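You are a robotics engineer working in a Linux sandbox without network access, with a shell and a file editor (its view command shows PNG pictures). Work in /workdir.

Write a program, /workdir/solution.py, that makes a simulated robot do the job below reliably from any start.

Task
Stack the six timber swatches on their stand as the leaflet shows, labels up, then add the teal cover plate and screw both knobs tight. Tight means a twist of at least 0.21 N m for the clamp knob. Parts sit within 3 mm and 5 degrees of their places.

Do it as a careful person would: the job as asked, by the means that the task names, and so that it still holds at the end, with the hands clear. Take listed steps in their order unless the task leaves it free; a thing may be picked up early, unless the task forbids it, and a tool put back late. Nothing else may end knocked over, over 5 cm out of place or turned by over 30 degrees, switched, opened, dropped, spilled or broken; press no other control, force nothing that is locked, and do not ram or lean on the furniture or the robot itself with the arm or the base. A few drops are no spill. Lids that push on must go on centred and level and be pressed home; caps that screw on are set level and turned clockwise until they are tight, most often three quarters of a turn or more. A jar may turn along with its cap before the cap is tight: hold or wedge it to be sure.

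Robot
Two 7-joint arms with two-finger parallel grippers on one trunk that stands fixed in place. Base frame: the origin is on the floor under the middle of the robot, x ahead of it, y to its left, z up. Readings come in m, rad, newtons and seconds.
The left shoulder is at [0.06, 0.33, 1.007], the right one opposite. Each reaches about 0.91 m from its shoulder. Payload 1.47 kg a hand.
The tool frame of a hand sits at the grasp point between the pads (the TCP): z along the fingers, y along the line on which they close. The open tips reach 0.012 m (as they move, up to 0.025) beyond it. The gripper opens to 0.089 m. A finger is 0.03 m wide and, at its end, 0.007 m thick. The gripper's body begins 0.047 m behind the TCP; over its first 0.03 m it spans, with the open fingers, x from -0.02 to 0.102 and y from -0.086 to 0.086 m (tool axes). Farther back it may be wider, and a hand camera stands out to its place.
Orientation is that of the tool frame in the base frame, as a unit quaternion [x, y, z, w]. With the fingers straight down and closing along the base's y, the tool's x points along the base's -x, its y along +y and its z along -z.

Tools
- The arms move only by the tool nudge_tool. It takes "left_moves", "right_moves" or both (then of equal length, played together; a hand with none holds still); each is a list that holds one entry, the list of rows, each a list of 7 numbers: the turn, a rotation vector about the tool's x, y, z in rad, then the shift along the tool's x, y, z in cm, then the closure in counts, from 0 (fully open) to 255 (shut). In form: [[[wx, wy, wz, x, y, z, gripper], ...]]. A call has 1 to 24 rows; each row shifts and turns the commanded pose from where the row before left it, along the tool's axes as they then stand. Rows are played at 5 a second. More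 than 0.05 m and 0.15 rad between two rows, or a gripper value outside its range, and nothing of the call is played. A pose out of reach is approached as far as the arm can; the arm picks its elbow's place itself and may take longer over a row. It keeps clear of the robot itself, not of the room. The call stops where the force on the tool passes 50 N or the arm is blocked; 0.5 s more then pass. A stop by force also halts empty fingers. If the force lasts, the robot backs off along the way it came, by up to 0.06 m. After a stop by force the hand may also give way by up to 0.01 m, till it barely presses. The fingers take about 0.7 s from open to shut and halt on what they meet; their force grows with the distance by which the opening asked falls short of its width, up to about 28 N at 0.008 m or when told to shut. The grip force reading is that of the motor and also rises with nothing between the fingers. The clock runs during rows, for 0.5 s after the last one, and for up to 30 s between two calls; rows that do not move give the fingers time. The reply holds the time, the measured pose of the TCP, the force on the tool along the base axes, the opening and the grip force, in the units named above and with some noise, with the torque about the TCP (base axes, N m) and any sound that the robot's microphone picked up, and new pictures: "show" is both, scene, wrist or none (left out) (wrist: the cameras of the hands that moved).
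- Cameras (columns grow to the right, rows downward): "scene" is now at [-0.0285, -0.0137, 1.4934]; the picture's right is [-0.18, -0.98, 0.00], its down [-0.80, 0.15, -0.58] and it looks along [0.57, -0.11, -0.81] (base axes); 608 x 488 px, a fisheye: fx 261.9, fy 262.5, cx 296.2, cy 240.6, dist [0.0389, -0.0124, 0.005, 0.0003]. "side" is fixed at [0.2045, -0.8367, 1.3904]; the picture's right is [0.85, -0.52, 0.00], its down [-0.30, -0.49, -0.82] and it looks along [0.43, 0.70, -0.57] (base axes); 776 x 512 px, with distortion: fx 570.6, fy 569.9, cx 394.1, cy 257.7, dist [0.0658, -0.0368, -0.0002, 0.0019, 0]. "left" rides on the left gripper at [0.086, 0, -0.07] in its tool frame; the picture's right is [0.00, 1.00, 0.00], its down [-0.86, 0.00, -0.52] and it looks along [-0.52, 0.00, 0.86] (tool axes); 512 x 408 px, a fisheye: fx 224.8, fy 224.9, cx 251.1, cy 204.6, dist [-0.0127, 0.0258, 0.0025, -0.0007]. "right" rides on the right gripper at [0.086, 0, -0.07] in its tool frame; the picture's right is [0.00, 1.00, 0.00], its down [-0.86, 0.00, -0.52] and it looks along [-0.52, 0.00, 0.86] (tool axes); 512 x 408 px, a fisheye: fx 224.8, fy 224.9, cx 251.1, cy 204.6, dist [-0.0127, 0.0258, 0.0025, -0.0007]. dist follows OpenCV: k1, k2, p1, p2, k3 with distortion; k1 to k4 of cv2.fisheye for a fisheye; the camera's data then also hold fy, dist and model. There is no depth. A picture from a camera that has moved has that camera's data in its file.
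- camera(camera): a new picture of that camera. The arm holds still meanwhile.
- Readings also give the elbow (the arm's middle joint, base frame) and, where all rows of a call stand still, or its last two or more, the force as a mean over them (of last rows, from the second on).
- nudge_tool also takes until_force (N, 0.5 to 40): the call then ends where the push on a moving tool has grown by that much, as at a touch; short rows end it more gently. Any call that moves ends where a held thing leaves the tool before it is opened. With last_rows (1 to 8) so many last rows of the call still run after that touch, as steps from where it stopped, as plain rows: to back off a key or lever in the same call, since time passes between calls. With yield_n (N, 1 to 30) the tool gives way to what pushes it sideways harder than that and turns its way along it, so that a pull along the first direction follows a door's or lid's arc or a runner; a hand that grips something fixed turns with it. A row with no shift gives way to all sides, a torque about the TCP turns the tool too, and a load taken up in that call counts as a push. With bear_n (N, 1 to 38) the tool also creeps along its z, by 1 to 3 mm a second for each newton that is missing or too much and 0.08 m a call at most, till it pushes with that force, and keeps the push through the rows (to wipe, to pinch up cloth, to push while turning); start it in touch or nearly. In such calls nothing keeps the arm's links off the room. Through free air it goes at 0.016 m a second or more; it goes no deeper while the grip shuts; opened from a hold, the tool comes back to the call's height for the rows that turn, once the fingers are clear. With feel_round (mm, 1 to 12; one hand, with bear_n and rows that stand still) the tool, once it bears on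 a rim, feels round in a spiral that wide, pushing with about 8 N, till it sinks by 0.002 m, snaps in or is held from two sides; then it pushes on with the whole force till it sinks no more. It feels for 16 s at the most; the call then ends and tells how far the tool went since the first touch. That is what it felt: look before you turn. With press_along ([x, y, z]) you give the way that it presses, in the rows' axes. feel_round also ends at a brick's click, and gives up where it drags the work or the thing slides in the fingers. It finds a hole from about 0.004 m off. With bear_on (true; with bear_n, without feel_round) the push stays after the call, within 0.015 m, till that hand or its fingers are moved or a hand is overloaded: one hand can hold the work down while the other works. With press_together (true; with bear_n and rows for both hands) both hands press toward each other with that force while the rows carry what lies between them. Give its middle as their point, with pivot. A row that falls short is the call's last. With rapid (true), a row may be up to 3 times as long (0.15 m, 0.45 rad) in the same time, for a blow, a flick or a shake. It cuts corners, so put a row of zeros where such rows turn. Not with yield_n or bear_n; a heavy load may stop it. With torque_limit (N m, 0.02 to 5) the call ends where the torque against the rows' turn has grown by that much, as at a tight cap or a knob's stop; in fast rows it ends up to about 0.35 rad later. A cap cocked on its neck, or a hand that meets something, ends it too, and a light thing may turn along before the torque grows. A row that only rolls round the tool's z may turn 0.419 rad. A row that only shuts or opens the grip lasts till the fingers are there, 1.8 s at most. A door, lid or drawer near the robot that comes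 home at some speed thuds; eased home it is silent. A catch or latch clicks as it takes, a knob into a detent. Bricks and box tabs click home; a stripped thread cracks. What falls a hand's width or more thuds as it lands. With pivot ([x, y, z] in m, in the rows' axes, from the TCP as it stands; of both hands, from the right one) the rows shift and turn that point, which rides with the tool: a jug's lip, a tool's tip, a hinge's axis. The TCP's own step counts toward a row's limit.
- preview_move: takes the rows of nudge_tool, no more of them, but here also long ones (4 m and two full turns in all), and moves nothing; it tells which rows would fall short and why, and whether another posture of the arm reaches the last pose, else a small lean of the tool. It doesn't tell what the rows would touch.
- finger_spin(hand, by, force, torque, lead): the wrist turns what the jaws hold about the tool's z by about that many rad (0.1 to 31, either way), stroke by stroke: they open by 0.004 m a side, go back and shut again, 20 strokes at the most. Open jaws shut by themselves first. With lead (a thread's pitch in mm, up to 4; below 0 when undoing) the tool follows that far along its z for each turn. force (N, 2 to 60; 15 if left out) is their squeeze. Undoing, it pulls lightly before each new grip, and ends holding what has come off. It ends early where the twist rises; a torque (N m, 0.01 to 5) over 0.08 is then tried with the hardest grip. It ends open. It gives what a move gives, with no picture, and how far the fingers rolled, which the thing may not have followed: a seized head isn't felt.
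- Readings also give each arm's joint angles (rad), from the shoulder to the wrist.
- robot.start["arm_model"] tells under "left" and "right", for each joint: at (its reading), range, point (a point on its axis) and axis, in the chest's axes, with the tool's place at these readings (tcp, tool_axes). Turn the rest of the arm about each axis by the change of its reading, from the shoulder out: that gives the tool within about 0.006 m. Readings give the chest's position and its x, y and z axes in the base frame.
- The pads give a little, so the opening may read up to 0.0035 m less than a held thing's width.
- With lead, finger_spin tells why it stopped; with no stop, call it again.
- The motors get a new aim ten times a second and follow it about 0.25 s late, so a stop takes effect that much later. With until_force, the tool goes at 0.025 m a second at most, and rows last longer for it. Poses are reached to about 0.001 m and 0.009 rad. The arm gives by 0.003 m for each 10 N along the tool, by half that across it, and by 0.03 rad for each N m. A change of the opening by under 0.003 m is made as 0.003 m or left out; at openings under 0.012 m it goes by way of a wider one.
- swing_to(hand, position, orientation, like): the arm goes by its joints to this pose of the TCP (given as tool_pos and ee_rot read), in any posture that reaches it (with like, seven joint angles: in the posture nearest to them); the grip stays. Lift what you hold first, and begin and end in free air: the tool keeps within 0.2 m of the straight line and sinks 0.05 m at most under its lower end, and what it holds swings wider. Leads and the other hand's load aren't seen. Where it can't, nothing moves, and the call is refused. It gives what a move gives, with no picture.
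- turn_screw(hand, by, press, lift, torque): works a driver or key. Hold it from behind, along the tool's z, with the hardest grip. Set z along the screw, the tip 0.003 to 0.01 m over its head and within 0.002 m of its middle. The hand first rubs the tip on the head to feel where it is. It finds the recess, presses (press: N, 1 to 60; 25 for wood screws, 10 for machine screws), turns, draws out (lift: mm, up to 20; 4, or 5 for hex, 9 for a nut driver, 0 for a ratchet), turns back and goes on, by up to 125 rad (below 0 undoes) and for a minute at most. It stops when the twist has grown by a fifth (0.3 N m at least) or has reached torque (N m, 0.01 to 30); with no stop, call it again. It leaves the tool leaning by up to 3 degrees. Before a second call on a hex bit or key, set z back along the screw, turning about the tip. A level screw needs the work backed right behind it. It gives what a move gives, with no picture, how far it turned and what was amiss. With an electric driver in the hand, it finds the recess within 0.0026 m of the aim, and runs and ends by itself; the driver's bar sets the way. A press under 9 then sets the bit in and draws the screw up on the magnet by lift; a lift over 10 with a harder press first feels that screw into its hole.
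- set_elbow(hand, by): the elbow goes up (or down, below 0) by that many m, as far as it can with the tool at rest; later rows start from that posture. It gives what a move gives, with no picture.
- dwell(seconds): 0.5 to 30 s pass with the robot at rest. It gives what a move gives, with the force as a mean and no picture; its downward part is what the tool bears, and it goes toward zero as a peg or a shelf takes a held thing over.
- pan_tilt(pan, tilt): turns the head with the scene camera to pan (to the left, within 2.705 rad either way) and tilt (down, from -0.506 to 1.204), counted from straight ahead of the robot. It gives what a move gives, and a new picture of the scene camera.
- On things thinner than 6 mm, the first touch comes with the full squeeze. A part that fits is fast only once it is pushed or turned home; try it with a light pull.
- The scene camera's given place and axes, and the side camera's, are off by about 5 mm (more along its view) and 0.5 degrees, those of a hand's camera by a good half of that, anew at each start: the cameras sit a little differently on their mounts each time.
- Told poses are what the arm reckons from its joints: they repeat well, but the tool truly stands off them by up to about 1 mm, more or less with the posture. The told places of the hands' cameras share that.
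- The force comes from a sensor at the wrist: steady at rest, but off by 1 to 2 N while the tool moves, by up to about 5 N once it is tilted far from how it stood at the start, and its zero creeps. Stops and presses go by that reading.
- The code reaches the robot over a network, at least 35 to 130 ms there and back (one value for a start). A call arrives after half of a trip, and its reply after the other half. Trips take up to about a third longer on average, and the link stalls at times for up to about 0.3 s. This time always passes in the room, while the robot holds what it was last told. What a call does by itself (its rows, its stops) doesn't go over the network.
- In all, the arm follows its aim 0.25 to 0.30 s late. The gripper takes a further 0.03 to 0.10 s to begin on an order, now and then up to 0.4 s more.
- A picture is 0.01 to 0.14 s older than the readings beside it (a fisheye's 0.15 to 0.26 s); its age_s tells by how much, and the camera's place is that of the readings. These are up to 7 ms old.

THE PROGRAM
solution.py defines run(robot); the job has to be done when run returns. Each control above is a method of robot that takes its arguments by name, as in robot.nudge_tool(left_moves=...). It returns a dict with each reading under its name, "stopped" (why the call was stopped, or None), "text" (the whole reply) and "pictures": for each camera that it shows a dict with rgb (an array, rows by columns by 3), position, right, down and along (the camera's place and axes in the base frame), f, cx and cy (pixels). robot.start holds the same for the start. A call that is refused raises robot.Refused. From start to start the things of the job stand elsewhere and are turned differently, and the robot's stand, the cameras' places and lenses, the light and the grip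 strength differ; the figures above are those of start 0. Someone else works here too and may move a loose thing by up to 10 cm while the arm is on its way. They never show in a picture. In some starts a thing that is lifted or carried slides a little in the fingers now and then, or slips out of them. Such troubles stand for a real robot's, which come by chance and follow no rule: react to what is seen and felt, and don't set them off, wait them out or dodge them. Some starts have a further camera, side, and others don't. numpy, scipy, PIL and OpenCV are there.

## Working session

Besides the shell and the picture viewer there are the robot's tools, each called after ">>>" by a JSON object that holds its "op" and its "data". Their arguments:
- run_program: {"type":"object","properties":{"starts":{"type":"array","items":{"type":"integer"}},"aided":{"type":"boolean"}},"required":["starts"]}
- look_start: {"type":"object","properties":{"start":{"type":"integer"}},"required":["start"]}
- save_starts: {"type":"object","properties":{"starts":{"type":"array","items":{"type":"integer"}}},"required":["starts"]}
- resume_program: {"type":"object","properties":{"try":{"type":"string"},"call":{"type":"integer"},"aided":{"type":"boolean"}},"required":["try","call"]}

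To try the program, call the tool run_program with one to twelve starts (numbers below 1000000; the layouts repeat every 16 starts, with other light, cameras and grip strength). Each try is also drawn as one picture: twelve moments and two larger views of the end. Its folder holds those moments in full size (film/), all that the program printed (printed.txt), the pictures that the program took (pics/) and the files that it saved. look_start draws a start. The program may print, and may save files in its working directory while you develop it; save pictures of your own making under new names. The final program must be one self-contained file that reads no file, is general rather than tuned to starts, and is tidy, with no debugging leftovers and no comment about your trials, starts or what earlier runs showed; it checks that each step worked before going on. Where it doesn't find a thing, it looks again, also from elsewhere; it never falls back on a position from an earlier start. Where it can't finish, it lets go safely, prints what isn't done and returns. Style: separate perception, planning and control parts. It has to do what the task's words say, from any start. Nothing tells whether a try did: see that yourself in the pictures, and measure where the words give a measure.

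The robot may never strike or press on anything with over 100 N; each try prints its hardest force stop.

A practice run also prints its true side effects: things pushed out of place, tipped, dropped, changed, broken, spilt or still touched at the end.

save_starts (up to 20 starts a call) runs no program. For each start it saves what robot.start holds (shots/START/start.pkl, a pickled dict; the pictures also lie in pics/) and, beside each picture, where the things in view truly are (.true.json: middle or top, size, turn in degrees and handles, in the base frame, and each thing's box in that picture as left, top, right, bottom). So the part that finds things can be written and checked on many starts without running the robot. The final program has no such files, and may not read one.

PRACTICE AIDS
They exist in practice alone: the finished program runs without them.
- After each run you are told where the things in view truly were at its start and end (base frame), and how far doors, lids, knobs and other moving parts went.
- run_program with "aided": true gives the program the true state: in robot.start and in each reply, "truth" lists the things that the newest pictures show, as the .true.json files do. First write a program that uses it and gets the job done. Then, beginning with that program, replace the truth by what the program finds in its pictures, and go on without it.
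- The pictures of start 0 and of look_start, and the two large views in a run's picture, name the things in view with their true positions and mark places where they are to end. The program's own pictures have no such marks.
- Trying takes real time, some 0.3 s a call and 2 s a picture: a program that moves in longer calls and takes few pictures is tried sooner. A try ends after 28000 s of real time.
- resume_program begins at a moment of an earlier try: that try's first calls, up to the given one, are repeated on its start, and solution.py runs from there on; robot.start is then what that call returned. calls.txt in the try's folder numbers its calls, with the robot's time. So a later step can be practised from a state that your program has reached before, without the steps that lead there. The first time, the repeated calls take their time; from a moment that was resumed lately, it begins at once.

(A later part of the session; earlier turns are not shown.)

```bash
cd /workdir; sed -n 420,900p solution.py
```

```text
FALLEN = np.array([0.01, 0.01, 0.01, 0.1, 0.1, 0.1])
HELD = np.array([0.01, 0.001, 0.003, 0.004, 0.05, 0.01])


def search_pose(edge_sets, pose, ranges):
    """The pose on a grid about the guess whose edges meet most contrast. `ranges`: axis -> half width."""
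    axes = list(ranges)
    rates = [[(e.pixels(pose @ rigid(*np.split(1e-4 * np.eye(6)[axis], 2))) - e.pixels(pose)) / 1e-4 for axis in axes]
             for e in edge_sets]
    ticks = []
    for i, axis in enumerate(axes):
        speed = max(np.percentile(np.linalg.norm(rate[i], axis=1), 80) for rate in rates)
        ticks.append(np.linspace(-1, 1, 2 * int(np.clip(ranges[axis] * speed / 1.3, 1, 12)) + 1) * ranges[axis])
    grid = np.stack(np.meshgrid(*ticks), -1).reshape(-1, len(axes))
    score = 0
    for edges, rate in zip(edge_sets, rates):
        pixels = edges.pixels(pose) + np.tensordot(grid, np.array(rate), 1)
        score = score + np.tanh(edges.view.contrast(pixels, edges.normals) / 0.08).sum(1)
    step = np.zeros(6)
    step[axes] = grid[score.argmax()]
    return pose @ rigid(step[:3], step[3:])


def fit_shape(shape, guess, views, spread=LYING, search=None, solids=()):
    """Fits a part's edges to the pictures, starting from a guessed pose."""
    def edges_at(pose):
        return [e for e in (visible_edges(shape, pose, view, solids) for view in views) if len(e.points) >= 6]

    pose, edge_sets = guess, edges_at(guess)
    if search and edge_sets:
        pose = search_pose(edge_sets, pose, search)
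    for span in (2.5, 2.0, 1.5):
        edge_sets = edges_at(pose)
        if not edge_sets:
            return Fit(guess, {}, {})
        for edges in edge_sets:
            edges.measure(pose, span)
        offset = np.concatenate([(inverse(guess) @ pose)[:3, 3], turn_between(guess, pose)])
        step = robust_step(lambda d: np.concatenate([e.misses(pose @ rigid(d[:3], d[3:])) for e in edge_sets]),
                           6, np.concatenate([e.weight for e in edge_sets]), spread, offset)
        pose = pose @ rigid(step[:3], step[3:])
    features = np.concatenate([e.feature for e in edge_sets])
    matched = np.concatenate([(np.abs(e.misses(pose)) < 0.9) * np.minimum(2 * e.weight, 1) for e in edge_sets])
    return Fit(pose, {f: (features == f).sum() for f in set(features)},
               {f: matched[features == f].sum() for f in set(features)})


def calibrate(views, poses, bench, bench_spread):
    """Adjusts a hand camera's mount, the bench height and the parts' places until all views agree.

    Updates the views' mount and `poses` in place and returns the bench height.
    """
    mount, names, seed = views[0].mount, list(poses), bench
    jitter = np.zeros((len(views), 3))     # each told hand position is a little off
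    spread = np.concatenate([[0.003] * 3, [0.006] * 3, [bench_spread], [0.01, 0.01, 0.1] * len(names),
                             np.full(jitter.size, 0.0003)])

    def unpack(step):
        moves, wobble = np.split(step[7:], [3 * len(names)])
        placed = {name: level((*poses[name][:2, 3] + (dx, dy), bench + step[6] + SHAPES[name].height),
                              yaw_of(poses[name]) + turn)
                  for name, (dx, dy, turn) in zip(names, moves.reshape(-1, 3))}
        return mount + step[:6], placed, jitter + wobble.reshape(-1, 3)

    def residuals(step):
        new_mount, placed, wobble = unpack(step)
        cameras = [shifted(view.told @ rigid(new_mount[:3], new_mount[3:]), w) for view, w in zip(views, wobble)]
        return np.concatenate([edges.misses(placed[name], cameras[i]) for i, name, edges in matches])

    for search in ({0: 0.009, 1: 0.009, 5: 0.04}, {0: 0.003, 1: 0.003, 5: 0.02}):
        matches = []
        for i, view in enumerate(views):
            for name in names:
                fit = fit_shape(SHAPES[name], poses[name], [view], LYING * (1, 1, 8, 1, 1, 1), search)
                if fit.count() >= 30 and fit.support() > 0.7:
                    edges = visible_edges(SHAPES[name], fit.pose, view)
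                    edges.measure(fit.pose, 1.5)
                    matches.append((i, name, edges))
        if not matches:
            break
        weights = np.concatenate([edges.weight for _, _, edges in matches]) / 4
        for _ in range(2):
            offset = np.concatenate([mount, [bench - seed], np.zeros(3 * len(names)), jitter.ravel()])
            step = robust_step(residuals, len(spread), weights, spread, offset)
            mount[:], placed, jitter = unpack(step)
            poses.update(placed)
            bench += step[6]
    return bench


# ---- Finding parts by their colours ----

def materials(colours, seen):
    """How much colours look like each material. They are taken relative to the pale blue bench top,
    which cancels the colour cast."""
    red, green, blue = np.moveaxis(np.log(colours + 6), -1, 0)
    blueness, greenness = blue - red, green - (red + blue) / 2
    bright = seen & (blue > np.percentile(blue[seen], 50))
    top = bright & (blueness >= np.percentile(blueness[bright], 60))
    blueness, greenness, lightness = (x - np.median(x[top]) for x in (blueness, greenness, green))
    teal = ramp(greenness, 0.025, 0.06) * ramp(blueness, -0.3, -0.2)
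    wood = ramp(blueness, -0.3, -0.42)
    grey = ramp(blueness, -0.08, -0.14) * (1 - wood) * (1 - teal) * ramp(lightness, 0.1, 0.0)
    black = ramp(lightness, -0.95, -1.15) * (1 - wood)
    return {"bench": ramp(blueness, -0.14, -0.08) * (1 - teal) * ramp(lightness, -1.2, -0.8), "swatch": wood,
            "cover": teal, "stand": grey, "knob": np.maximum(grey * ramp(lightness, -0.1, -0.3), black), "black": black}


class BenchPlan:
    """Views merged into a plan from above that tells for each cell how much it looks like each material."""
    CELL = 0.003

    def __init__(self, views, height):
        self.cells = np.stack(np.meshgrid(np.arange(0.38, 0.98, self.CELL), np.arange(-0.85, 0.65, self.CELL), [height],
                                          indexing="ij"), -1)[:, :, 0]
        looks, weights = [], []
        for view in views:
            seen = view.sees(self.cells)
            looks.append(materials(sample(cv2.GaussianBlur(view.rgb, (0, 0), 0.8), view.project(self.cells)), seen))
            weights.append(seen * unit(view.camera[:3, 3] - self.cells)[..., 2] ** 6)
        self.share = {material: (sum(w * look[material] for w, look in zip(weights, looks)) / (sum(weights) + 1e-6))
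                      .astype(np.float32) for material in looks[0]}

    def bench_outline(self):
        """Corners of the bench top, anticlockwise."""
        mask = cv2.morphologyEx((self.share["bench"] > 0.6).astype(np.uint8), cv2.MORPH_OPEN, np.ones((5, 5), np.uint8))
        _, labels, stats, _ = cv2.connectedComponentsWithStats(mask)
        top = self.cells[labels == 1 + stats[1:, cv2.CC_STAT_AREA].argmax()]
        return cv2.convexHull(top[:, :2].astype(np.float32))[:, 0].astype(float)

    def candidates(self, shape, outline, taken, count):
        """Likely poses of a shape on the bench top, best first, away from the parts in `taken`."""
        material = self.share[shape.kind].copy()
        for other, pose in taken:
            local = np.abs(apply(inverse(pose), self.cells))
            material[(local[..., 0] < other.length / 2 + 0.003) & (local[..., 1] < other.width / 2 + 0.003)] = 0
        reach = int(np.hypot(shape.length, shape.width) / 2 / self.CELL) + 5
        offsets = np.moveaxis(np.mgrid[-reach:reach + 1, -reach:reach + 1], 0, -1) * self.CELL
        yaws = np.arange(0, min(shape.symmetry, np.pi), np.radians(15 if shape.kind == "knob" else 5))
        responses = []
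        for yaw in yaws:
            beyond = np.abs(offsets @ level((0, 0, 0), yaw)[:2, :2]) - (shape.length / 2, shape.width / 2)
            inside, rim = beyond.max(-1) < 0, (beyond.max(-1) > 0.003) & (beyond.max(-1) < 0.012)
            ends = rim & (beyond[..., 1] < 0)
            kernel = inside / inside.sum() - 0.5 * rim / rim.sum() - 0.3 * ends / ends.sum()
            responses.append(cv2.filter2D(material, -1, kernel, borderType=cv2.BORDER_CONSTANT))
        best, best_yaw = np.max(responses, 0) * on_worktop(outline, self.cells), yaws[np.argmax(responses, 0)]
        for _ in range(count):
            cell = np.unravel_index(best.argmax(), best.shape)
            if best[cell] < 0.25:
                return
            yield self.cells[cell][:2], best_yaw[cell]
            best[np.linalg.norm(self.cells - self.cells[cell], axis=-1) < 0.03] = 0


def on_worktop(outline, points):
    """Which points are over the part of the bench that the hands can get at."""
    return (depth_inside(outline, points) > 0) & (points[..., 0] < FARTHEST)


# ---- Finding a fallen part in any pose ----

def prism_surface(outline, top, bottom, spacing):
    """Points on a prism, and their normals scaled by the area that each stands for."""
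    rim, tangents, _ = trace(outline, spacing)
    girth = np.linalg.norm(outline - np.roll(outline, 1, 0), axis=1).sum()
    reach = int(outline.max() / spacing)
    cells = np.mgrid[-reach:reach + 1, -reach:reach + 1, 0:1].reshape(3, -1).T * spacing
    cells = cells[depth_inside(outline, cells) > spacing / 3]
    face = np.vstack([cells, rim])
    areas = np.repeat([spacing ** 2, girth / len(rim) * spacing / 2], [len(cells), len(rim)])[:, None]
    flank = np.cross(tangents, UP) * girth / len(rim) * (top - bottom) / 2
    return (np.vstack([face + top * UP, face + bottom * UP, rim + top * UP, rim + bottom * UP]),
            np.vstack([areas * UP, -areas * UP, flank, flank]))


def surface(shape):
    """A part's surface as points, scaled normals and whether each point is of brass."""
    if shape.kind != "knob":
        points, normals = prism_surface(shape.outline, 0.0, -shape.height, 0.0125)
        return points, normals, np.zeros(len(points), bool)
    slimmer = 0.91 * shape.outline     # blur thins dark things
    body = prism_surface(slimmer, -0.001, shape.undercut - shape.height + 0.001, 0.0045)
    boss = prism_surface(polygon(BOSS_RADIUS - 0.001, 10), shape.undercut - shape.height, 0.001 - shape.height, 0.0045)
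    boss[1][:, 2] -= 0.7 * np.linalg.norm(boss[1][:, :2], axis=1)     # the body hides the boss from above
    points, normals = (np.vstack(pair) for pair in zip(body, boss))
    brass, radius = np.arange(len(points)) >= len(body[0]), np.linalg.norm(points[:, :2], axis=1)
    shown = np.where(brass, normals[:, 2] < 0, (normals[:, 2] >= 0) | (radius > BOSS_RADIUS)) & (radius > 0.003)
    return points[shown], normals[shown], brass[shown]


class Silhouettes:
    """For each pixel of some views: does it speak for a part being there (1), against it (-1), or neither?

    `explained` gives, for each material, the boxes of the known things that have its colour.
    """

    def __init__(self, shape, views, bench, outline, explained):
        self.shape, self.views, self.bench, self.outline = shape, views, bench, outline
        self.points, self.normals, self.brass = surface(shape)
        self.evidence = [self.read(view, explained) for view in views]

    def read(self, view, explained):
        """Evidence for the part's own colour and for brass, which has the colour of wood."""
        ground = view.on_plane(self.bench)
        seen = view.sees(ground)
        share = materials(cv2.GaussianBlur(view.rgb, (0, 0), 0.6), seen)
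        counts = {kind: (depth_inside(self.outline, ground) > 0) & ~view.hidden(ground, explained[kind])
                  for kind in (self.shape.kind, "swatch")}
        if self.shape.kind == "knob":      # on the grey plate, only black counts
            counts["knob"] &= (share["black"] > 0.5) | ~view.hidden(ground, explained["stand"])
        layers = [np.minimum(2 * share[kind] - 1, counts[kind]) * seen for kind in (self.shape.kind, "swatch")]
        return np.stack(layers, -1).astype(np.float32)

    def votes(self, poses):
        """The evidence at each point of the part in each view, and the share of the pictures that it stands for."""
        points, normals = carried(poses, self.points), self.normals @ np.swapaxes(poses[:, :3, :3], 1, 2)
        votes, weights = [], []
        for view, evidence in zip(self.views, self.evidence):
            sight = view.camera[:3, 3] - points
            values = sample(evidence, view.project(points))
            votes.append(np.where(self.brass, values[..., 1], values[..., 0]))
            weights.append(np.maximum((sight * normals).sum(-1), 0) / np.linalg.norm(sight, axis=-1) ** 3)
        return np.hstack(votes), np.hstack(weights)

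    def agreement(self, pose):
        votes, weights = self.votes(pose[None])
        return np.average(votes, weights=weights)

    def likely_places(self, count):
        """The places over the bench where the views agree best on the part's colour."""
        step = self.shape.width / 5
        places = np.mgrid[0.4:FARTHEST:step, -0.75:0.55:step, self.bench + 0.007:self.bench + 0.11:step]
        places = np.moveaxis(places, 0, -1).reshape(-1, places.shape[-1], 3)
        places = places[on_worktop(self.outline, places[:, 0])]
        colour = sum(sample(cv2.GaussianBlur(evidence.max(-1) if self.brass.any() else evidence[..., 0], (0, 0), 3),
                            view.project(places)) for view, evidence in zip(self.views, self.evidence))
        return places.reshape(-1, 3)[np.argsort(-colour.ravel())[:count]]

    def search(self):
        """The pose with most evidence, bred from random ones. A knob always rests on one of its faces."""
        shape, random, count = self.shape, np.random.default_rng(0), 1200
        square = rigid(turn=Rotation.create_group("O").as_rotvec())
        places = random.choice(self.likely_places(120), 3 * count)
        poses = rigid(places, random.uniform(0, 2 * np.pi, (3 * count, 1)) * UP)
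        poses, centring = poses @ random.choice(square, 3 * count), rigid(-shape.middle)
        for scale in np.geomspace(1, 0.04, 30):
            gaps = carried(poses @ centring, shape.rims)[..., 2].min(1) - self.bench
            poses[:, 2, 3] -= np.where(gaps < 0.005, gaps, 0)
            poses = poses[carried(poses @ centring, shape.rims)[..., 2].max(1) < self.bench + 0.15]
            votes, weights = self.votes(poses @ centring)
            best = poses[np.argsort(-(votes * weights).sum(1))[:count // 12]]
            parents = random.choice(best, count)
            shifts, turns = random.normal(size=(2, count, 3)) * scale * shape.width / 5
            turns /= np.array([shape.width, shape.length, shape.length]) / 2
            children = parents @ rigid(shifts, turns[:, :1] * parents[:, 2, :3] if shape.kind == "knob" else turns)
            children[::6] = children[::6] @ random.choice(square, count // 6)
            poses = np.vstack([best, children])
        pose = best[0] @ centring
        return shape.turned(pose, (np.pi, 0, 0)) if pose[2, 2] < 0 and shape.kind != "knob" else pose


def fit_fallen(shape, guess, views, solids):
    """Fits the edges of a board that may lie either way round and either way up."""
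    def refined(pose):
        for search in ({2: 0.005, 3: 0.15, 4: 0.05}, {0: 0.004, 1: 0.003, 2: 0.003}):
            fit = fit_shape(replace(shape, kind="blank", mark=None), pose, views, FALLEN, search, solids)
            pose = fit.pose
        return fit

    guesses = [guess, shape.turned(guess, (-wrap(np.arctan2(guess[2, 1], guess[2, 2]), np.pi / 2), 0, 0))]
    for _ in range(2):
        fits = [refined(shape.turned(pose, end * UP)) for pose in guesses for end in (0, np.pi)]
        guesses = [max(fits, key=Fit.merit).pose]
    faces = [fit_shape(shape, shape.turned(guesses[0], (side, 0, 0)), views, FALLEN, None, solids)
             for side in (0, np.pi)]
    return max(faces, key=lambda fit: fit.merit("mark"))


# ---- Telling whether a fit shows the part ----

ENDS = ("label end", "hole end")
LENGTHWISE = ("hole", "mark", *ENDS)       # the features that pin a board down along its length


def shows_label(shape, pose, view):
    """Whether a swatch is white on its label and brown before and beside it; this pins down its length."""
    def blueness(xs, ys):
        points = apply(pose, [[[x, y, 0.0] for y in ys] for x in xs])
        colour = sample(view.rgb, view.project(points)).mean(1) + 6
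        return np.log(colour[:, 2] / colour[:, 0])[view.sees(points).all(1)]

    start, across = shape.mark[0, 0], (-0.016, -0.012, -0.008, 0.008, 0.012, 0.016)
    wood = blueness(np.arange(start - 0.006, -shape.length / 2 + 0.006, -0.004), across)
    label, rim = (blueness(start + np.array([0.004, 0.0065, 0.009]), ys) for ys in (across, (-0.022, 0.022)))
    if len(wood) < 6 or not len(label) or not len(rim):
        return False
    brown = np.median(wood)
    step = label.mean() - brown
    return step > 0.15 and max(wood.max(), rim.mean()) - brown < 0.65 * step


def is_convincing(shape, fit, view):
    """Whether a fit shows this very part, face up: its outline, its holes or studs and, on a swatch, its length."""
    if fit.count() < 20 or fit.support() < 0.65:
        return False
    if shape.kind == "stand":
        return fit.count("stud", "mark") >= 8 and fit.support("stud", "mark") > 0.55
    if shape.kind == "knob":
        return fit.count("side") >= 8 and fit.support("side") > 0.7 and fit.support("hole") > 0.5
    if fit.count("hole") < 24 or fit.support("hole") < 0.68:
        return False
    return shape.kind == "cover" or (fit.count("mark") >= 5 and fit.support("mark") > 0.5
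                                     and shows_label(shape, fit.pose, view))


def is_plausible(shape, fit):
    """A milder test, for a known part that the fingers hide or shade."""
    return fit.support() > 0.45 if shape.kind == "knob" else min(fit.support(), fit.support(*LENGTHWISE)) > 0.55


def fit_held(shape, guess, view):
    """Fits a part between the jaws, where it can only have slid or pivoted along the pads."""
    turn = max(shape.turns, key=lambda turn: abs((guess @ turn)[:3, 1] @ view.tool[:3, 1]))
    near, wide = (fit_shape(shape, guess @ turn, [view], HELD, {0: along, 2: 0.004, 4: pitch})
                  for along, pitch in ((0.006, 0.06), (0.016, 0.2)))
    fit = wide if wide.support() > near.support() + 0.05 else near
    held = inverse(view.tool) @ fit.pose
    x, y = unit(held[:3, 0] * (1, 0, 1)), np.sign(held[1, 1]) * np.array([0, 1, 0])
    held[:3] = np.column_stack([x, y, np.cross(x, y), held[:3, 3] * (1, 0, 1)])
    return replace(fit, pose=view.tool @ held @ inverse(turn))


# ---- The scene ----

class Scene:
    """What is known of the bench: the poses of the stand and the loose parts, and what is on the studs."""

    def __init__(self):
        self.bench = BENCH_HEIGHT
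        self.outline = None
        self.poses = {}
        self.fallen = set()            # those among them that do not simply lie face up on the bench
        self.stacked = []
        self.last_seen = {}            # of the parts that have gone missing

    def missing(self):
        return [name for name in SHAPES if name not in self.poses and name not in self.stacked]

    def next_part(self):
        return next((name for name in LAYERS + KNOBS if name not in self.stacked), None)

    def possible_tops(self):
        """The top layer of the stack, and the next one too if nobody knows where that is."""
        stacked = [layer for layer in LAYERS if layer in self.stacked]
        return stacked[-1:] + [layer for layer in LAYERS[len(stacked):][:1] if layer not in self.poses]

    def uppermost_fallen(self):
        return max(sorted(self.fallen), key=lambda name: apply(self.poses[name], SHAPES[name].middle)[2])

    def take(self, name):
        """Strikes a part off the bench and returns its pose, if that was known."""
        self.fallen.discard(name)
        return self.poses.pop(name, None)

    def lose(self, name, guess=None):
        known = self.take(name)
        self.last_seen[name] = known if guess is None else guess
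        if name in self.stacked:
            self.stacked.remove(name)

    def lying(self, name, pose):
        """The pose flat on the bench that is nearest to the given one."""
        return level((*pose[:2, 3], self.bench + SHAPES[name].height), yaw_of(pose))

    def place_of(self, name):
        return self.poses["stand"] @ seat(name)

    def on_studs(self, name, pose):
        """Whether the part whose turn it is has the studs through its holes, at any height."""
        if name != self.next_part() or "stand" not in self.poses or tilt_of(pose) > 0.25:
            return False
        shape = SHAPES[name]
        holes = apply(inverse(self.poses["stand"]) @ pose, [shape.middle + (x, 0, 0) for x in shape.holes])
        return all(np.hypot(np.abs(x - np.array(STUD_X)).min(), y) < 0.003 and z < STUD_HEIGHT for x, y, z in holes)

    def solids(self, but=(), stand=None):
        """Boxes of everything that lies about or is stacked."""
        poses, stand = dict(self.poses), self.poses.get("stand") if stand is None else stand
        if stand is not None:
            poses.update({name: stand @ seat(name) for name in self.stacked})
        return [solid(SHAPES[name], pose) for name, pose in poses.items() if name not in but]

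    def studs(self):
        """A box round both studs, if it is known where they are."""
        low, high = np.array([STUD_X[0] - 0.005, -0.005, 0]), np.array([STUD_X[1] + 0.005, 0.005, STUD_HEIGHT])
        return [(self.poses["stand"], low, high)] if "stand" in self.poses else []

    # -- Parts that lie flat --

    def refit(self, name, view, guess, reach=0.008, hidden=()):
        """Fits a part that lies on the bench."""
        solids = [*self.solids((name,), guess if name == "stand" else None), *hidden]
        search = {0: reach, 1: reach, 5: 0.4 if name in KNOBS else 0.06}
        return fit_shape(SHAPES[name], self.lying(name, guess), [view], LYING * (1, 1, 2, 1, 1, 1), search, solids)

    def shows(self, name, fit, view):
        """Whether a fit shows this very part; a stack hides what tells the stand's ends apart, and does so itself."""
        if name == "stand" and fit.count() >= 40 and fit.support() > 0.7 and \
                any(self.shows_seated(top, view, fit.pose) for top in self.possible_tops()):
            return True
        if name == "stand" and self.stacked:
            return False
        return is_convincing(SHAPES[name], fit, view) and not (name in LAYERS and self.is_propped_up(name, fit, view))

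    def is_propped_up(self, name, fit, view):
        """Whether a board fits clearly better when it is allowed to tilt or to lie higher."""
        if fit.support() > 0.92:
            return False
        free = fit_shape(SHAPES[name], fit.pose, [view], FALLEN, None, self.solids((name,)))
        raised = tilt_of(free.pose) > 0.05 or (free.pose - fit.pose)[2, 3] > 0.004
        return raised and free.support() > fit.support() + 0.08

    def confirm(self, name, view):
        """Measures a part anew; false where the view does not show it near its known place."""
        if name in self.fallen:
            pose, middle = self.borne_out(name, self.poses[name], [view]), SHAPES[name].middle
            return pose is not None and pose[:3, 2] @ self.poses[name][:3, 2] > 0.9 and \
                np.linalg.norm(apply(pose, middle) - apply(self.poses[name], middle)) < 0.006
        fit = self.refit(name, view, self.poses[name])
        if not self.shows(name, fit, view):
            return False
        self.poses[name] = fit.pose
        return True

    def track_stand(self, views):
        """Follows a small shift of the stand by its outline alone, whatever may be on it."""
        if (stand := self.poses.get("stand")) is None:
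            return
        fits = [self.refit("stand", view, stand, 0.012) for view in views if view.range_to(stand) < 0.3]
        fits = [fit for fit in fits if fit.count("side") >= 50 and fit.count(*ENDS) >= 12 and
                min(fit.support("side"), fit.support(*ENDS)) > 0.8]
        if fits:
            self.poses["stand"] = max(fits, key=Fit.merit).pose

    def is_still_there(self, name, view):
        """Whether a view from just above a part shows it where it was."""
        if name in self.fallen:
            return True
        fit = self.refit(name, view, self.poses[name], 0.004)
        return is_plausible(SHAPES[name], fit) and distance(fit.pose, self.poses[name]) < 0.004

    def forget_moved(self, view):
        """Drops the parts whose known places the view shows well, but without them."""
        for name, pose in list(self.poses.items()):
            if name not in self.fallen and view.range_to(pose) < 0.35:
                fit = self.refit(name, view, pose, 0.004)
                if fit.count() >= (24 if name in KNOBS else 50) and fit.support() < 0.5:
                    self.lose(name)

    def find_missing(self, views, but=None):
        """Searches the views for missing parts that lie flat and enters them; true if there are any."""
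        plan, missing = BenchPlan(views, self.bench + 0.011), self.missing()
        if self.outline is None:
            self.outline = plan.bench_outline()
        for name in (name for name in missing if name != but):
            shape = SHAPES[name]
            taken = [(SHAPES[other], pose) for other, pose in self.poses.items()]
            fits = [self.convincing_fit(name, views, level((*place, self.bench + shape.height), yaw + end))
                    for place, yaw in plan.candidates(shape, self.outline, taken, 4)
                    for end in ((0, np.pi) if shape.symmetry > np.pi else (0,))]
            if any(fits):
                self.poses[name] = max(filter(None, fits), key=Fit.support).pose
        return self.missing() != missing

    def convincing_fit(self, name, views, guess):
        """The fit from the nearest view that gives a convincing one."""
        for view in sorted(views, key=lambda view: view.range_to(guess))[:2]:
            fit = self.refit(name, view, guess, 0.015)
            if self.shows(name, fit, view):
                return fit
```

```bash
cd /workdir; sed -n 900,1420p solution.py
```

```text
                return fit
        return None

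    # -- Parts on the studs --

    def fit_stacked(self, name, view, stand, hidden=()):
        """Fits a part on the studs, which leave it free only in height and, if it is a knob, in its turn."""
        search = {2: 0.008, 5: 0.4} if name in KNOBS else {0: 0.002, 1: 0.002}
        spread = np.array([0.0007, 0.0007, 0.004, 0.003, 0.003, 0.5 if name in KNOBS else 0.02])
        solids = [*self.solids((name,), stand), *hidden]
        return fit_shape(SHAPES[name], stand @ seat(name), [view], spread, search, solids)

    def shows_seated(self, name, view, stand, hidden=(), play=0.004):
        """Whether the view shows a layer within `play` of its place on a stand at this pose."""
        fit = self.fit_stacked(name, view, stand, hidden)
        off = inverse(stand @ seat(name)) @ fit.pose
        return fit.count("side") >= 8 and fit.support("side", "mark", *ENDS) > 0.7 and \
            np.abs(off[:3, 3]).max() < play and tilt_of(off) < 0.04

    def knob_on_stud(self, name, view):
        """The pose of a knob that the view shows on its stud, or None."""
        fit, place = self.fit_stacked(name, view, self.poses["stand"]), self.place_of(name)
        shown = fit.count("side") >= 20 and fit.support("side") > 0.55 and fit.support("hole") > 0.55
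        there = distance(fit.pose, place) < 0.003 and fit.pose[2, 3] > place[2, 3] - 0.003
        return fit.pose if shown and there else None

    def stand_has_moved(self, view, hidden):
        """Whether a view from beside the stand fails to show it, or the top of its stack, in the known place."""
        stand, layers = self.poses["stand"], [layer for layer in self.stacked if layer in LAYERS]
        if layers:
            return not self.shows_seated(layers[-1], view, stand, hidden)
        fit = self.refit("stand", view, stand, 0.004, hidden)
        return fit.support() < 0.65 or distance(stand, fit.pose) > 0.003

    # -- Parts that have fallen --

    def silhouettes(self, name, views):
        """What the views say of a part, once all else that is known is taken into account."""
        explained = {kind: self.solids([name, *(other for other in SHAPES if SHAPES[other].kind != kind)])
                     for kind in ("stand", "swatch", "cover", "knob")}
        explained["knob"] += self.studs()
        if "stand" in self.poses:
            mark = np.pad(SHAPES["stand"].mark, ((0, 0), (0, 1)))
            explained["cover"].append((self.poses["stand"], mark.min(0) - 0.002, mark.max(0) + 0.002))
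        return Silhouettes(SHAPES[name], views, self.bench, self.outline, explained)

    def borne_out(self, name, guess, views):
        """The pose of a fallen part near the guess, if the views bear one out."""
        if name in KNOBS:
            rims = apply(guess, KNOB.rims)
            rests = min(rims[:, 2].min() - self.bench, clearance(rims, self.solids((name,)))) < 0.005
            return guess if rests and self.silhouettes(name, views).agreement(guess) > 0.25 else None
        fit = fit_fallen(SHAPES[name], guess, views, self.solids((name,)))
        shown = fit.support() > 0.75 and fit.count(*LENGTHWISE) >= 15 and fit.support(*LENGTHWISE) > 0.65
        return fit.pose if shown else None

    def find_on_studs(self, name, views):
        """The pose of the part whose turn it is, if it has slid down the studs or hangs on them."""
        if name != self.next_part() or "stand" not in self.poses:
            return None
        if name in KNOBS:
            return next((pose for view in views if (pose := self.knob_on_stud(name, view)) is not None), None)
        heights = np.arange(0, STUD_HEIGHT + 0.006 - seat(name)[2, 3], 0.01)
        fits = [fit_shape(SHAPES[name], shifted(self.place_of(name), height * UP), views, FALLEN, {2: 0.006, 4: 0.15},
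                          self.solids()) for height in heights]
        best = max(fits, key=Fit.support)
        whole = best.support() > 0.65 and best.support("mark", "label end") > 0.7
        return best.pose if whole and self.on_studs(name, best.pose) else None

    def find_fallen(self, name, views):
        """Searches the views for a part in any pose. Enters it where they show it closely; else notes where to look."""
        pose = self.find_on_studs(name, views)
        if pose is not None and (name in KNOBS or (pose - self.place_of(name))[2, 3] < 0.0025):
            self.stacked.append(name)
            return True
        if pose is None:
            guess = self.last_seen[name] = self.silhouettes(name, views).search()
            close = [view for view in views if view.range_to(guess) < 0.29]
            pose = self.borne_out(name, guess, close) if len(close) >= 2 else None
        if pose is not None:
            self.poses[name] = pose
            self.fallen.add(name)
        return pose is not None


# ======================================================================================
# Planning
# ======================================================================================

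SHOULDERS = {"left": np.array([0.06, 0.33, 1.007]), "right": np.array([0.06, -0.33, 1.007])}
ARM_LENGTH, WRIST_OFFSET, HAND_LENGTH = 0.649, 0.076, 0.247
SPARE_REACH = 0.012            # stretch that every planned pose leaves to the arm
MAX_ROLL = 2.5                 # of the hand, either way from pointing its camera away from the shoulder
LEANS = np.radians([0, 12, 24, 36])
FINGER_HALF_WIDTH = 0.015
FINGER_LIFT = 0.0010           # of the shut fingertips over the foot of what they hold
JAW_PLAY = 0.014               # how much wider than a part the jaws open around it
HOVER = 0.08                   # height over a grip from which the hand looks at the part


def spare_reach(side, tools):
    """How much stretch the arm has left at tool poses of shape (..., 4, 4)."""
    wrist = tools[..., :3, 3] - HAND_LENGTH * tools[..., :3, 2] - SHOULDERS[side]
    along = (wrist * tools[..., :3, 2]).sum(-1)
    across = np.sqrt((wrist ** 2).sum(-1) - along ** 2)
    return ARM_LENGTH - np.hypot(along, across - WRIST_OFFSET)


def heading(side, tools):
    """Direction from the shoulder to the tool."""
    return np.arctan2(tools[..., 1, 3] - SHOULDERS[side][1], tools[..., 0, 3] - SHOULDERS[side][0])


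def roll(side, tools):
    """The hand's turn from pointing its camera away from the shoulder; the last joint follows it."""
    return wrap(np.arctan2(tools[..., 0, 1], -tools[..., 1, 1]) - heading(side, tools))


def reachable(side, tools):
    """Whether the arm reaches these poses and the hovering places above them; a hand that leans far rolls little."""
    spare = np.minimum(spare_reach(side, tools), spare_reach(side, shifted(tools, HOVER * UP)))
    return (spare > SPARE_REACH) & (np.abs(roll(side, tools)) < np.where(tools[..., 2, 2] < -0.75, MAX_ROLL, 1.0))


def plain_posture(side, tool):
    """About the joint angles with which an arm is at a pose with its elbow straight up."""
    sign = 1 if side == "right" else -1
    return np.array([sign * heading(side, tool), 0.0, 0.0, 1.9, 0.0, 1.3, -sign * roll(side, tool)])


def above(tool, height):
    """The place from which a grip is approached: as nearly over it as the plane of the pads allows."""
    return shifted(tool, height * unit(UP - tool[2, 1] * tool[:3, 1]))


def path(side, start, end, step, start_roll=None):
    """Evenly spaced tool poses on the straight way to `end`; the hand never rolls across its joint's stop."""
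    start_roll = roll(side, start) if start_roll is None else start_roll
    swing = heading(side, end) + roll(side, end) - heading(side, start) - start_roll
    rest = turn_between(level((0, 0, 0), swing) @ start, end)
    shift = end[:3, 3] - start[:3, 3]
    count = max(1, int(np.ceil(max(np.linalg.norm(shift) / step, (abs(swing) + np.linalg.norm(rest)) / 0.14))))
    turned = shifted(start, -start[:3, 3])
    return np.array([level(start[:3, 3] + share * shift, share * swing) @ turned @ rigid(turn=share * rest)
                     for share in np.arange(1, count + 1) / count])


def looks_at(pose):
    """Hands and tool poses from which a place on the bench is seen closely from three sides."""
    place = np.array([*pose[:2, 3], BENCH_HEIGHT + 0.16])
    side = "right" if place[1] < 0.08 else "left"
    looks = []
    for turn in (0.0, 1.3, -1.3):
        yaw = heading(side, pose) + turn
        tool = hand_pose(place - level((0, 0, 0), yaw)[:3, 0] * 0.03, yaw)
        while spare_reach(side, tool) < SPARE_REACH:
            tool = shifted(tool, 0.01 * unit((SHOULDERS[side] - place) * (1, 1, 0)))
        looks.append((side, tool))
    return looks


# ---- Room for the hand ----

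def hand_points(gap):
    """Points on the outside of the fingers, the gripper's body and the wrist, in the tool frame."""
    tip = tip_reach(gap)
    fingers = [(x, side * (gap / 2 + y), tip - back) for x in (-FINGER_HALF_WIDTH, 0, FINGER_HALF_WIDTH)
               for side in (-1, 1) for y, back in ((0, 0), (0.007, 0), (0.012, 0.02), (0.03, 0.045))]
    body = [(x, y, z) for z, rear in ((-0.047, -0.02), (-0.077, -0.045))
            for x in np.linspace(rear, 0.102, 6) for y in np.linspace(-1, 1, 7) * (gap / 2 + 0.045)]
    wrist = [(x, y, z) for z, radius in ((-0.14, 0.052), (-HAND_LENGTH, WRIST_OFFSET + 0.052))
             for x, y in polygon(radius, 12)]
    return np.array(fingers + body + wrist)


def clearance(points, solids):
    """The least distance from each set of points, of shape (..., points, 3), to any of the boxes."""
    least = np.full(points.shape[:-2], 1.0)
    for pose, low, high in solids:
        local = apply(inverse(pose), points)
        least = np.minimum(least, np.linalg.norm(local - np.clip(local, low, high), axis=-1).min(-1))
    return least


def stand_solids(stand):
    """The stand with all the room that its finished stack takes."""
    return [solid(SHAPES["stand"], stand), *(solid(SHAPES[name], stand @ seat(name)) for name in LAYERS + KNOBS)]


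def surroundings(scene, name, margin):
    """An upright box round a part in any pose, that much wider than it."""
    pose = scene.poses[name]
    frame = level(pose[:3, 3], yaw_of(pose))
    rims = apply(inverse(frame) @ pose, SHAPES[name].rims)
    return frame, rims.min(0) - (margin, margin, 0.15), rims.max(0) + (margin, margin, 0.15)


def obstacles(scene, but=()):
    """Everything on the bench, the studs included."""
    return scene.solids(but) + scene.studs()


def crossing_height(side, start, end, points, bench, solids):
    """The lowest TCP height at which the hand and its load, given as points, pass well over everything."""
    way = carried(np.concatenate([[start], path(side, start, end, 0.02)]), points)
    over_tcp = way - np.linspace(start[2, 3], end[2, 3], len(way))[:, None, None] * UP
    lowest = bench + 0.03 - over_tcp[..., 2].min()
    for height in lowest + np.arange(0, 0.14, 0.01):
        if clearance(over_tcp + height * UP, solids).min() > 0.014:
            break
    return height


# ---- Grips, given as tool poses in the part's frame ----

def grip_at(shape, x, yaw, lean):
    """A grip across a part, with the lowest corner of the fingertips just above its foot."""
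    tips = (x, 0, FINGER_LIFT + FINGER_HALF_WIDTH * np.sin(lean) - shape.height)
    return hand_pose(tips, yaw, lean) @ rigid((0, 0, -tip_reach(shape.width)))


def stacking_grips(name):
    """Upright grips with which a part goes down the studs; the gripper's body must pass them."""
    shape = SHAPES[name]
    studs_stand_out = STUD_HEIGHT - seat(name)[2, 3] > 0.055
    x = max(0.0, shape.holes[-1] + 0.037) if studs_stand_out else 0.0
    return shape.turns @ grip_at(shape, x, 0, 0)


def span(shape, grip):
    """How wide a part is between the jaws."""
    return np.ptp(shape.rims @ grip[:3, 1])


def grip_offsets(shape):
    return [x for x in (0, -0.025, 0.025, -0.05, 0.05, -0.075, 0.075) if abs(x) < max(shape.length / 2 - 0.02, 0.001)]


def moving_grips(name):
    """All grips that serve to move a part that lies flat, the surest first."""
    shape = SHAPES[name]
    yaws = np.arange(0, 2 * np.pi - 0.01, min(shape.symmetry, np.pi))
    options = sorted(product(grip_offsets(shape), LEANS), key=lambda o: abs(o[0]) + 0.08 * o[1])
    return [grip_at(shape, x, yaw, lean) for x, lean in options for yaw in yaws]


def rescuing_grips(name, pose, bench):
    """Grips on two faces of a part in any pose. First come those that can set it down most nearly level."""
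    shape, options = SHAPES[name], []
    if name in KNOBS:
        axes, points = np.pad(polygon(1.0, 8), ((0, 0), (0, 1))), [(0, 0, 0), (0, 0, 0.005)]
    else:
        axes, points = np.vstack([np.eye(3)[1:], -np.eye(3)[1:]]), [(x, 0, 0) for x in grip_offsets(shape)]
    for axis in (axis for axis in axes if abs(pose[2, :3] @ axis) < 0.72):
        down = unit(axis * (pose[2, :3] @ axis) - pose[2, :3])
        facing = np.eye(4)
        facing[:3, :3] = np.column_stack([np.cross(axis, down), axis, down])
        width = span(shape, facing)
        hand = np.vstack([hand_points(width + JAW_PLAY), hand_points(width + 0.005)])
        for point, lean, depth in product(points, np.radians(np.arange(-20, 51, 10)), (0.005, 0.002, -0.001)):
            tips = shifted(facing, shape.middle + point) @ rigid(turn=(0, lean, 0))
            grip = tips @ rigid((0, 0, depth - tip_reach(width)))
            over_bench = apply(pose @ grip, hand)[:, 2].min() > bench + 0.001
            if over_bench and clearance(apply(grip, hand), [solid(shape, np.eye(4))]) > 0:
                slant = abs(np.arcsin(grip[0, 2])) * (name in LAYERS)
                cost = 3 * tilt_of(resting_pose(shape, grip)) + slant + 10 * abs(point[0]) - 60 * depth - 60 * point[2]
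                options.append((cost, grip))
    return [grip for _, grip in sorted(options, key=lambda option: option[0])]


def grip_room(side, width, tools, solids):
    """Free room at each tool pose around a hand that is open for this width; nothing where the arm does not reach."""
    return reachable(side, tools) * clearance(carried(tools, hand_points(width + JAW_PLAY)), solids)


def plan_stacking_grip(scene, name):
    """The grip with which the right hand can take a part straight to the studs, if there is one."""
    grips = stacking_grips(name)
    tools = scene.poses[name] @ grips
    room = grip_room("right", SHAPES[name].width, tools, obstacles(scene, but=(name,)))
    merit = np.minimum(room, 0.01) - 0.001 * np.abs(roll("right", tools))
    return grips[np.argmax(merit + (room > 0.002))] if room.max() > 0.002 else None


# ---- Moving parts over the bench ----

ATTITUDES = rigid(turn=np.radians(np.mgrid[-120:121:5, -120:121:5, 0:1].reshape(3, -1).T))


def resting_pose(shape, grip):
    """The most level pose in which a hand with this grip can let a part go, relative to where it then comes to lie."""
    ahead, sideways, along = (ATTITUDES[:, 2] @ grip[:, :3]).T
    lean = np.arctan2(ahead, -along)
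    possible = (np.abs(sideways) < 0.6) & (lean > -0.44) & (lean < 1.5)
    poses = shifted(ATTITUDES[possible], shape.middle) @ rigid(-shape.middle)
    foot = carried(poses, shape.rims)[..., 2].min(1)
    hand = carried(poses @ grip, hand_points(span(shape, grip)))[..., 2].min(1) - FINGER_LIFT
    best = np.argmin(tilt_of(poses) - 5 * foot + 200 * np.maximum(foot - hand - 0.004, 0))
    pivot = min(shape.rims, key=lambda point: apply(poses[best], point)[2])
    return shifted(poses[best], (*(pivot - apply(poses[best], pivot))[:2], -shape.height - min(foot[best], hand[best])))


class FreeSpots:
    """The places on the bench where a part can lie, outside the given boxes, for the right hand to take upright."""

    def __init__(self, scene, name, pose, keep_clear):
        shape = self.shape = SHAPES[name]
        self.others = obstacles(scene, but=(name,))
        reserved = self.others + keep_clear
        swings = np.radians(np.arange(-180, 180, 15)) if name in LAYERS else np.zeros(1)
        grid = np.array([rigid((x, y, 0)) for x in np.arange(0.42, 0.8, 0.0125) for y in np.arange(-0.6, 0.35, 0.0125)])
        spots = grid[:, None] @ np.array([level((0, 0, scene.bench + shape.height), yaw_of(pose) + s) for s in swings])
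        spots, swings = spots.reshape(-1, 4, 4), np.tile(swings, len(grid))
        final = spots[:, None] @ stacking_grips(name)
        keep = spare_reach("right", shifted(final[:, 0], HOVER * UP)) > SPARE_REACH + 0.008
        keep &= depth_inside(scene.outline, carried(spots, np.pad(shape.outline, ((0, 0), (0, 1))))).min(-1) > 0.012
        spots, swings, final = spots[keep], swings[keep], final[keep]
        room = clearance(carried(spots, shape.rims), reserved)
        self.spots, swings, final, room = (values[room > 0.004] for values in (spots, swings, final, room))
        self.room = np.minimum(room, grip_room("right", shape.width, final, reserved).max(-1))
        self.effort = np.linalg.norm(self.spots[:, :2, 3] - pose[:2, 3], axis=1) + 0.04 * np.abs(swings)
        if name != scene.next_part():      # a part that has to wait keeps off the ground that both hands reach
            self.effort += 0.6 * ramp(self.spots[:, 1, 3], -0.12, -0.02)

    def best(self, side, grip, least_room):
        """The pose in which a hand with this grip lets the part go at the roomiest of the near spots, or None."""
        rest = resting_pose(self.shape, grip)
        for turn in self.shape.turns:
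            places = self.spots @ turn @ rest
            usable = np.minimum(self.room, grip_room(side, span(self.shape, grip), places @ grip, self.others))
            if np.any(usable > least_room):
                return places[np.argmax(np.minimum(usable, 0.018) - 0.03 * self.effort + (usable > least_room))]
        return None


def plan_move(scene, name, keep_clear):
    """How to bring a part to a free spot: (hand, grip, the pose to let it go in), or None."""
    pose = scene.poses[name]
    may_cover = [surroundings(scene, name, 0.015)] if name in scene.fallen and scene.missing() else []
    free = FreeSpots(scene, name, pose, keep_clear + may_cover)
    grips = rescuing_grips(name, pose, scene.bench) if name in scene.fallen else moving_grips(name)
    for least_room, grip, side in product((0.005, 0.001), grips, ("right", "left")):
        if grip_room(side, span(SHAPES[name], grip), pose @ grip, free.others) > least_room:
            place = free.best(side, grip, least_room + 0.003)
            if place is not None:
                return side, grip, place
    return None


def plan_slide(scene, name):
    """How to draw a part into the open with the shut fingertips on its top: (hand, tool pose, shift), or None."""
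    shape, pose, others = SHAPES[name], scene.poses[name], obstacles(scene, but=(name,))
    middle = apply(pose, shape.middle)
    flat = scene.lying(name, level(middle, yaw_of(pose)))
    core = shape.rims - 0.004 * np.sign(shape.rims - shape.middle) * (1, 1, 0)
    core = np.vstack([core, apply(inverse(flat) @ pose, core)])
    beside = [box for box in others if clearance(apply(flat, core), [box]) > 0]
    shifts = np.arange(0.01, 0.155, 0.01)[:, None, None] * np.pad(polygon(1.0, 24), ((0, 0), (0, 1)))
    ends = shifted(flat, shifts)
    free = np.minimum.accumulate(clearance(carried(ends, core), beside)) > 0
    free &= depth_inside(scene.outline, carried(ends, shape.rims)).min(-1) > 0.005
    free &= np.linalg.norm(shifts, axis=-1) > 0.015
    shifts, ends = shifts[free], ends[free]
    tools = ends[:, None] @ np.array(moving_grips(name))
    room = np.maximum(*(grip_room(side, shape.width, tools, others).max(1) for side in SHOULDERS))
    room = np.minimum(room, clearance(carried(ends, shape.rims), beside) + 0.003)
    top = middle + UP / np.abs(pose[2, :3] / (shape.length, shape.width, shape.height)).max() / 2
    touches = [hand_pose(top, yaw, lean) @ rigid((FINGER_HALF_WIDTH * (lean > 0), 0, -tip_reach(0.0)))
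               for lean in (0.0, 0.45, 0.9) for yaw in (0.0, 0.8, -0.8, 1.6, -1.6)]
    for shift in sorted(shifts[room > 0.006], key=np.linalg.norm):
        for touch, side in product(touches, ("right", "left")):
            way = shifted(touch, np.linspace(0, 1, 8)[:, None] * shift)
            if reachable(side, way).all() and clearance(carried(way, hand_points(0.0)), others).min() > 0:
                return side, touch, shift
    return None


def plan_clearing(scene, name, keep_clear):
    """The nearest loose part that can be moved well away from one that it hems in, and its move; or None."""
    gaps = {other: clearance(apply(pose, SHAPES[other].rims), [surroundings(scene, name, 0.0)])
            for other, pose in scene.poses.items() if other not in (name, "stand")}
    for other in sorted(gaps, key=gaps.get):
        covered = name in scene.fallen and gaps[other] == 0
        if gaps[other] < 0.07 and not covered:
            if move := plan_move(scene, other, [*keep_clear, surroundings(scene, name, 0.075)]):
                return other, move
    return None


# ---- Moving the stand ----

def building_reach(stand):
    """Spare reach of the upright right hand at the worst of the places where it builds the stack."""
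    tools = [stand @ hand_pose((x, 0, STUD_HEIGHT + 0.045), 0) for x in (STUD_X[0], 0.01)]
    return spare_reach("right", np.array(tools)).min()


def dragged(stand, direction, length, swivel):
    """The stand's poses, a centimetre apart, while it is drawn by its inner stud.

    The stud is off the middle, so the stand trails round it; `swivel` is 1 if the jaws let it turn freely.
    """
    poses, gyration = [stand], 0.07
    for _ in range(round(length / 0.01)):
        stud = apply(poses[-1], (STUD_X[1], 0, 0))
        lever = stud - poses[-1][:3, 3]
        turn = swivel * np.cross(lever, 0.01 * direction)[2] / (gyration ** 2 + lever @ lever)
        poses.append(level(stud + 0.01 * direction, yaw_of(poses[-1]) + turn) @ rigid((-STUD_X[1], 0, 0)))
    return poses


def in_the_way(scene, stands):
    """The loose parts that the stand would touch at any of these poses, or hem in at the last ones."""
    plates = [solid(SHAPES["stand"], stand) for stand in stands]
    neighbours = stand_solids(stands[-1]) + stand_solids(stands[-2])

    def hemmed_in(name, pose):
        tools = pose @ np.array([grip for grip in moving_grips(name) if tilt_of(grip) > np.pi - 0.3])
        return clearance(carried(tools, hand_points(SHAPES[name].width + JAW_PLAY)), neighbours).max() < 0.004

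    return [name for name, pose in scene.poses.items() if name != "stand" and
            (clearance(apply(pose, SHAPES[name].rims), plates) < 0.005 or hemmed_in(name, pose))]


def plan_drag(scene):
    """The shift of the inner stud that brings the stand within reach and the poses that it may pass; or None."""
    stand, plans = scene.poses["stand"], []
    for bearing in np.radians(np.arange(150, 241, 10)):
        direction = np.array([np.cos(bearing), np.sin(bearing), 0.0])
        reaches = [building_reach(pose) for pose in dragged(stand, direction, 0.25, 0.6)]
        if max(reaches) > SPARE_REACH + 0.012:
            length = 0.01 * np.argmax(np.array(reaches) > SPARE_REACH + 0.012)
            ways = [dragged(stand, direction, length, swivel)[1:] for swivel in (0.3, 0.9)]
            swept = [pose for pair in zip(*ways) for pose in pair]
            hindrance = sum(0.03 if name in KNOBS or name == "cover" else 0.08 for name in in_the_way(scene, swept))
            plans.append((length + hindrance, length * direction, swept))
    return min(plans, key=lambda plan: plan[0])[1:] if plans else None


STAND_BACK = rigid((0, 0, -0.08))      # from a hold on the stand to where the hand looks at it


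def stand_grip(scene):
    """The tool pose and opening that take the stand by its inner stud or, once that is covered, across the stack."""
    stand, lean = scene.poses["stand"], np.radians(30)
    if len(scene.stacked) > 4:
        return stand @ hand_pose((0.018, 0, 0.029), np.pi, lean) @ rigid((0, 0, -tip_reach(0.05))), FULL_GAP - 0.01
    stack = seat(scene.stacked[-1])[2, 3] if scene.stacked else 0.0
    place = apply(stand, (STUD_X[1], 0, max(STUD_HEIGHT - 0.022, stack + 0.034)))
    return hand_pose(place, wrap(yaw_of(stand) + np.pi / 2, np.pi), lean), 0.028


def plan_push(stand, home):
    """The tool pose, in the stand's frame, with both open fingertips on the stack's flank to push it home; or None."""
    across = (home - stand)[:3, 3] @ stand[:3, 1]
    side = np.sign(across)
    corner = hand_pose((-0.015, -side * SHAPES["cedar"].width / 2, 0.03), side * np.pi / 2, np.radians(40))
    push = corner @ rigid((-FINGER_HALF_WIDTH, 0, -tip_reach(FULL_GAP)))
    return push if abs(across) > 0.012 and reachable("right", np.array([stand, home]) @ push).all() else None


# ======================================================================================
# Control
# ======================================================================================

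class Arm:
    """One arm with its gripper and hand camera."""

    def __init__(self, robot, side):
        self.robot, self.side = robot, side
        self.reading = robot.start
        self.aim = self.pose           # the commanded pose, from which rows count
        self.opening = FULL_GAP        # as asked for
        self.mount = np.zeros(6)

    def read(self, key):
        return self.reading[f"{self.side}_{key}"]

    @property
    def pose(self):
        return rigid(self.read("tool_pos"), Rotation.from_quat(self.read("ee_rot")).as_rotvec())

    @property
    def gap(self):
        return self.read("finger_gap")

    @property
    def twisted(self):
        """Whether the arm has drifted so far from its plain posture that a joint may get to its end."""
        return np.abs(self.read("joint angles") - plain_posture(self.side, self.pose))[[0, 2, 4]].max() > 1.1

    def follow(self, reading, aim):
        """Takes in a reply; false if the tool was stopped or fell short, and so stays where it is."""
        self.reading = reading
        astray = np.linalg.norm((aim - self.pose)[:3, 3]) > 0.012 or np.linalg.norm(turn_between(aim, self.pose)) > 0.08
        held_back = np.linalg.norm(self.read("ft_force")) > 4
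        there = not reading["stopped"] and "out of reach" not in reading["text"] and (held_back or not astray)
        self.aim = aim if there else self.pose
        return there

    def play(self, poses, **options):
        """Plays one row to each pose; false if the tool does not get to the last."""
        closure = 255 * (1 - self.opening / FULL_GAP)
        for first in range(0, len(poses), 24):
            chain = [self.aim, *poses[first:first + 24]]
            rows = [[*turn_between(a, b).tolist(), *(100 * (inverse(a) @ b)[:3, 3]).tolist(), closure]
                    for a, b in zip(chain, chain[1:])]
            if not self.follow(self.robot.nudge_tool(**{f"{self.side}_moves": [rows]}, **options), chain[-1]):
                return False
        return True

    def move(self, target, step=0.035, rest=0, **options):
        """Goes straight to a pose, `step` metres a row, and stays for `rest` rows; false if it does not get there."""
        joint = self.read("joint angles")[6] * (1 if self.side == "left" else -1)
        poses = path(self.side, self.aim, target, step, joint + wrap(roll(self.side, self.aim) - joint))
        done = self.play([*poses, *[target] * rest], **options)
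        return done

    def swing(self, target):
        """Goes to a pose high over the bench by the joints, into the plain posture."""
        try:
```

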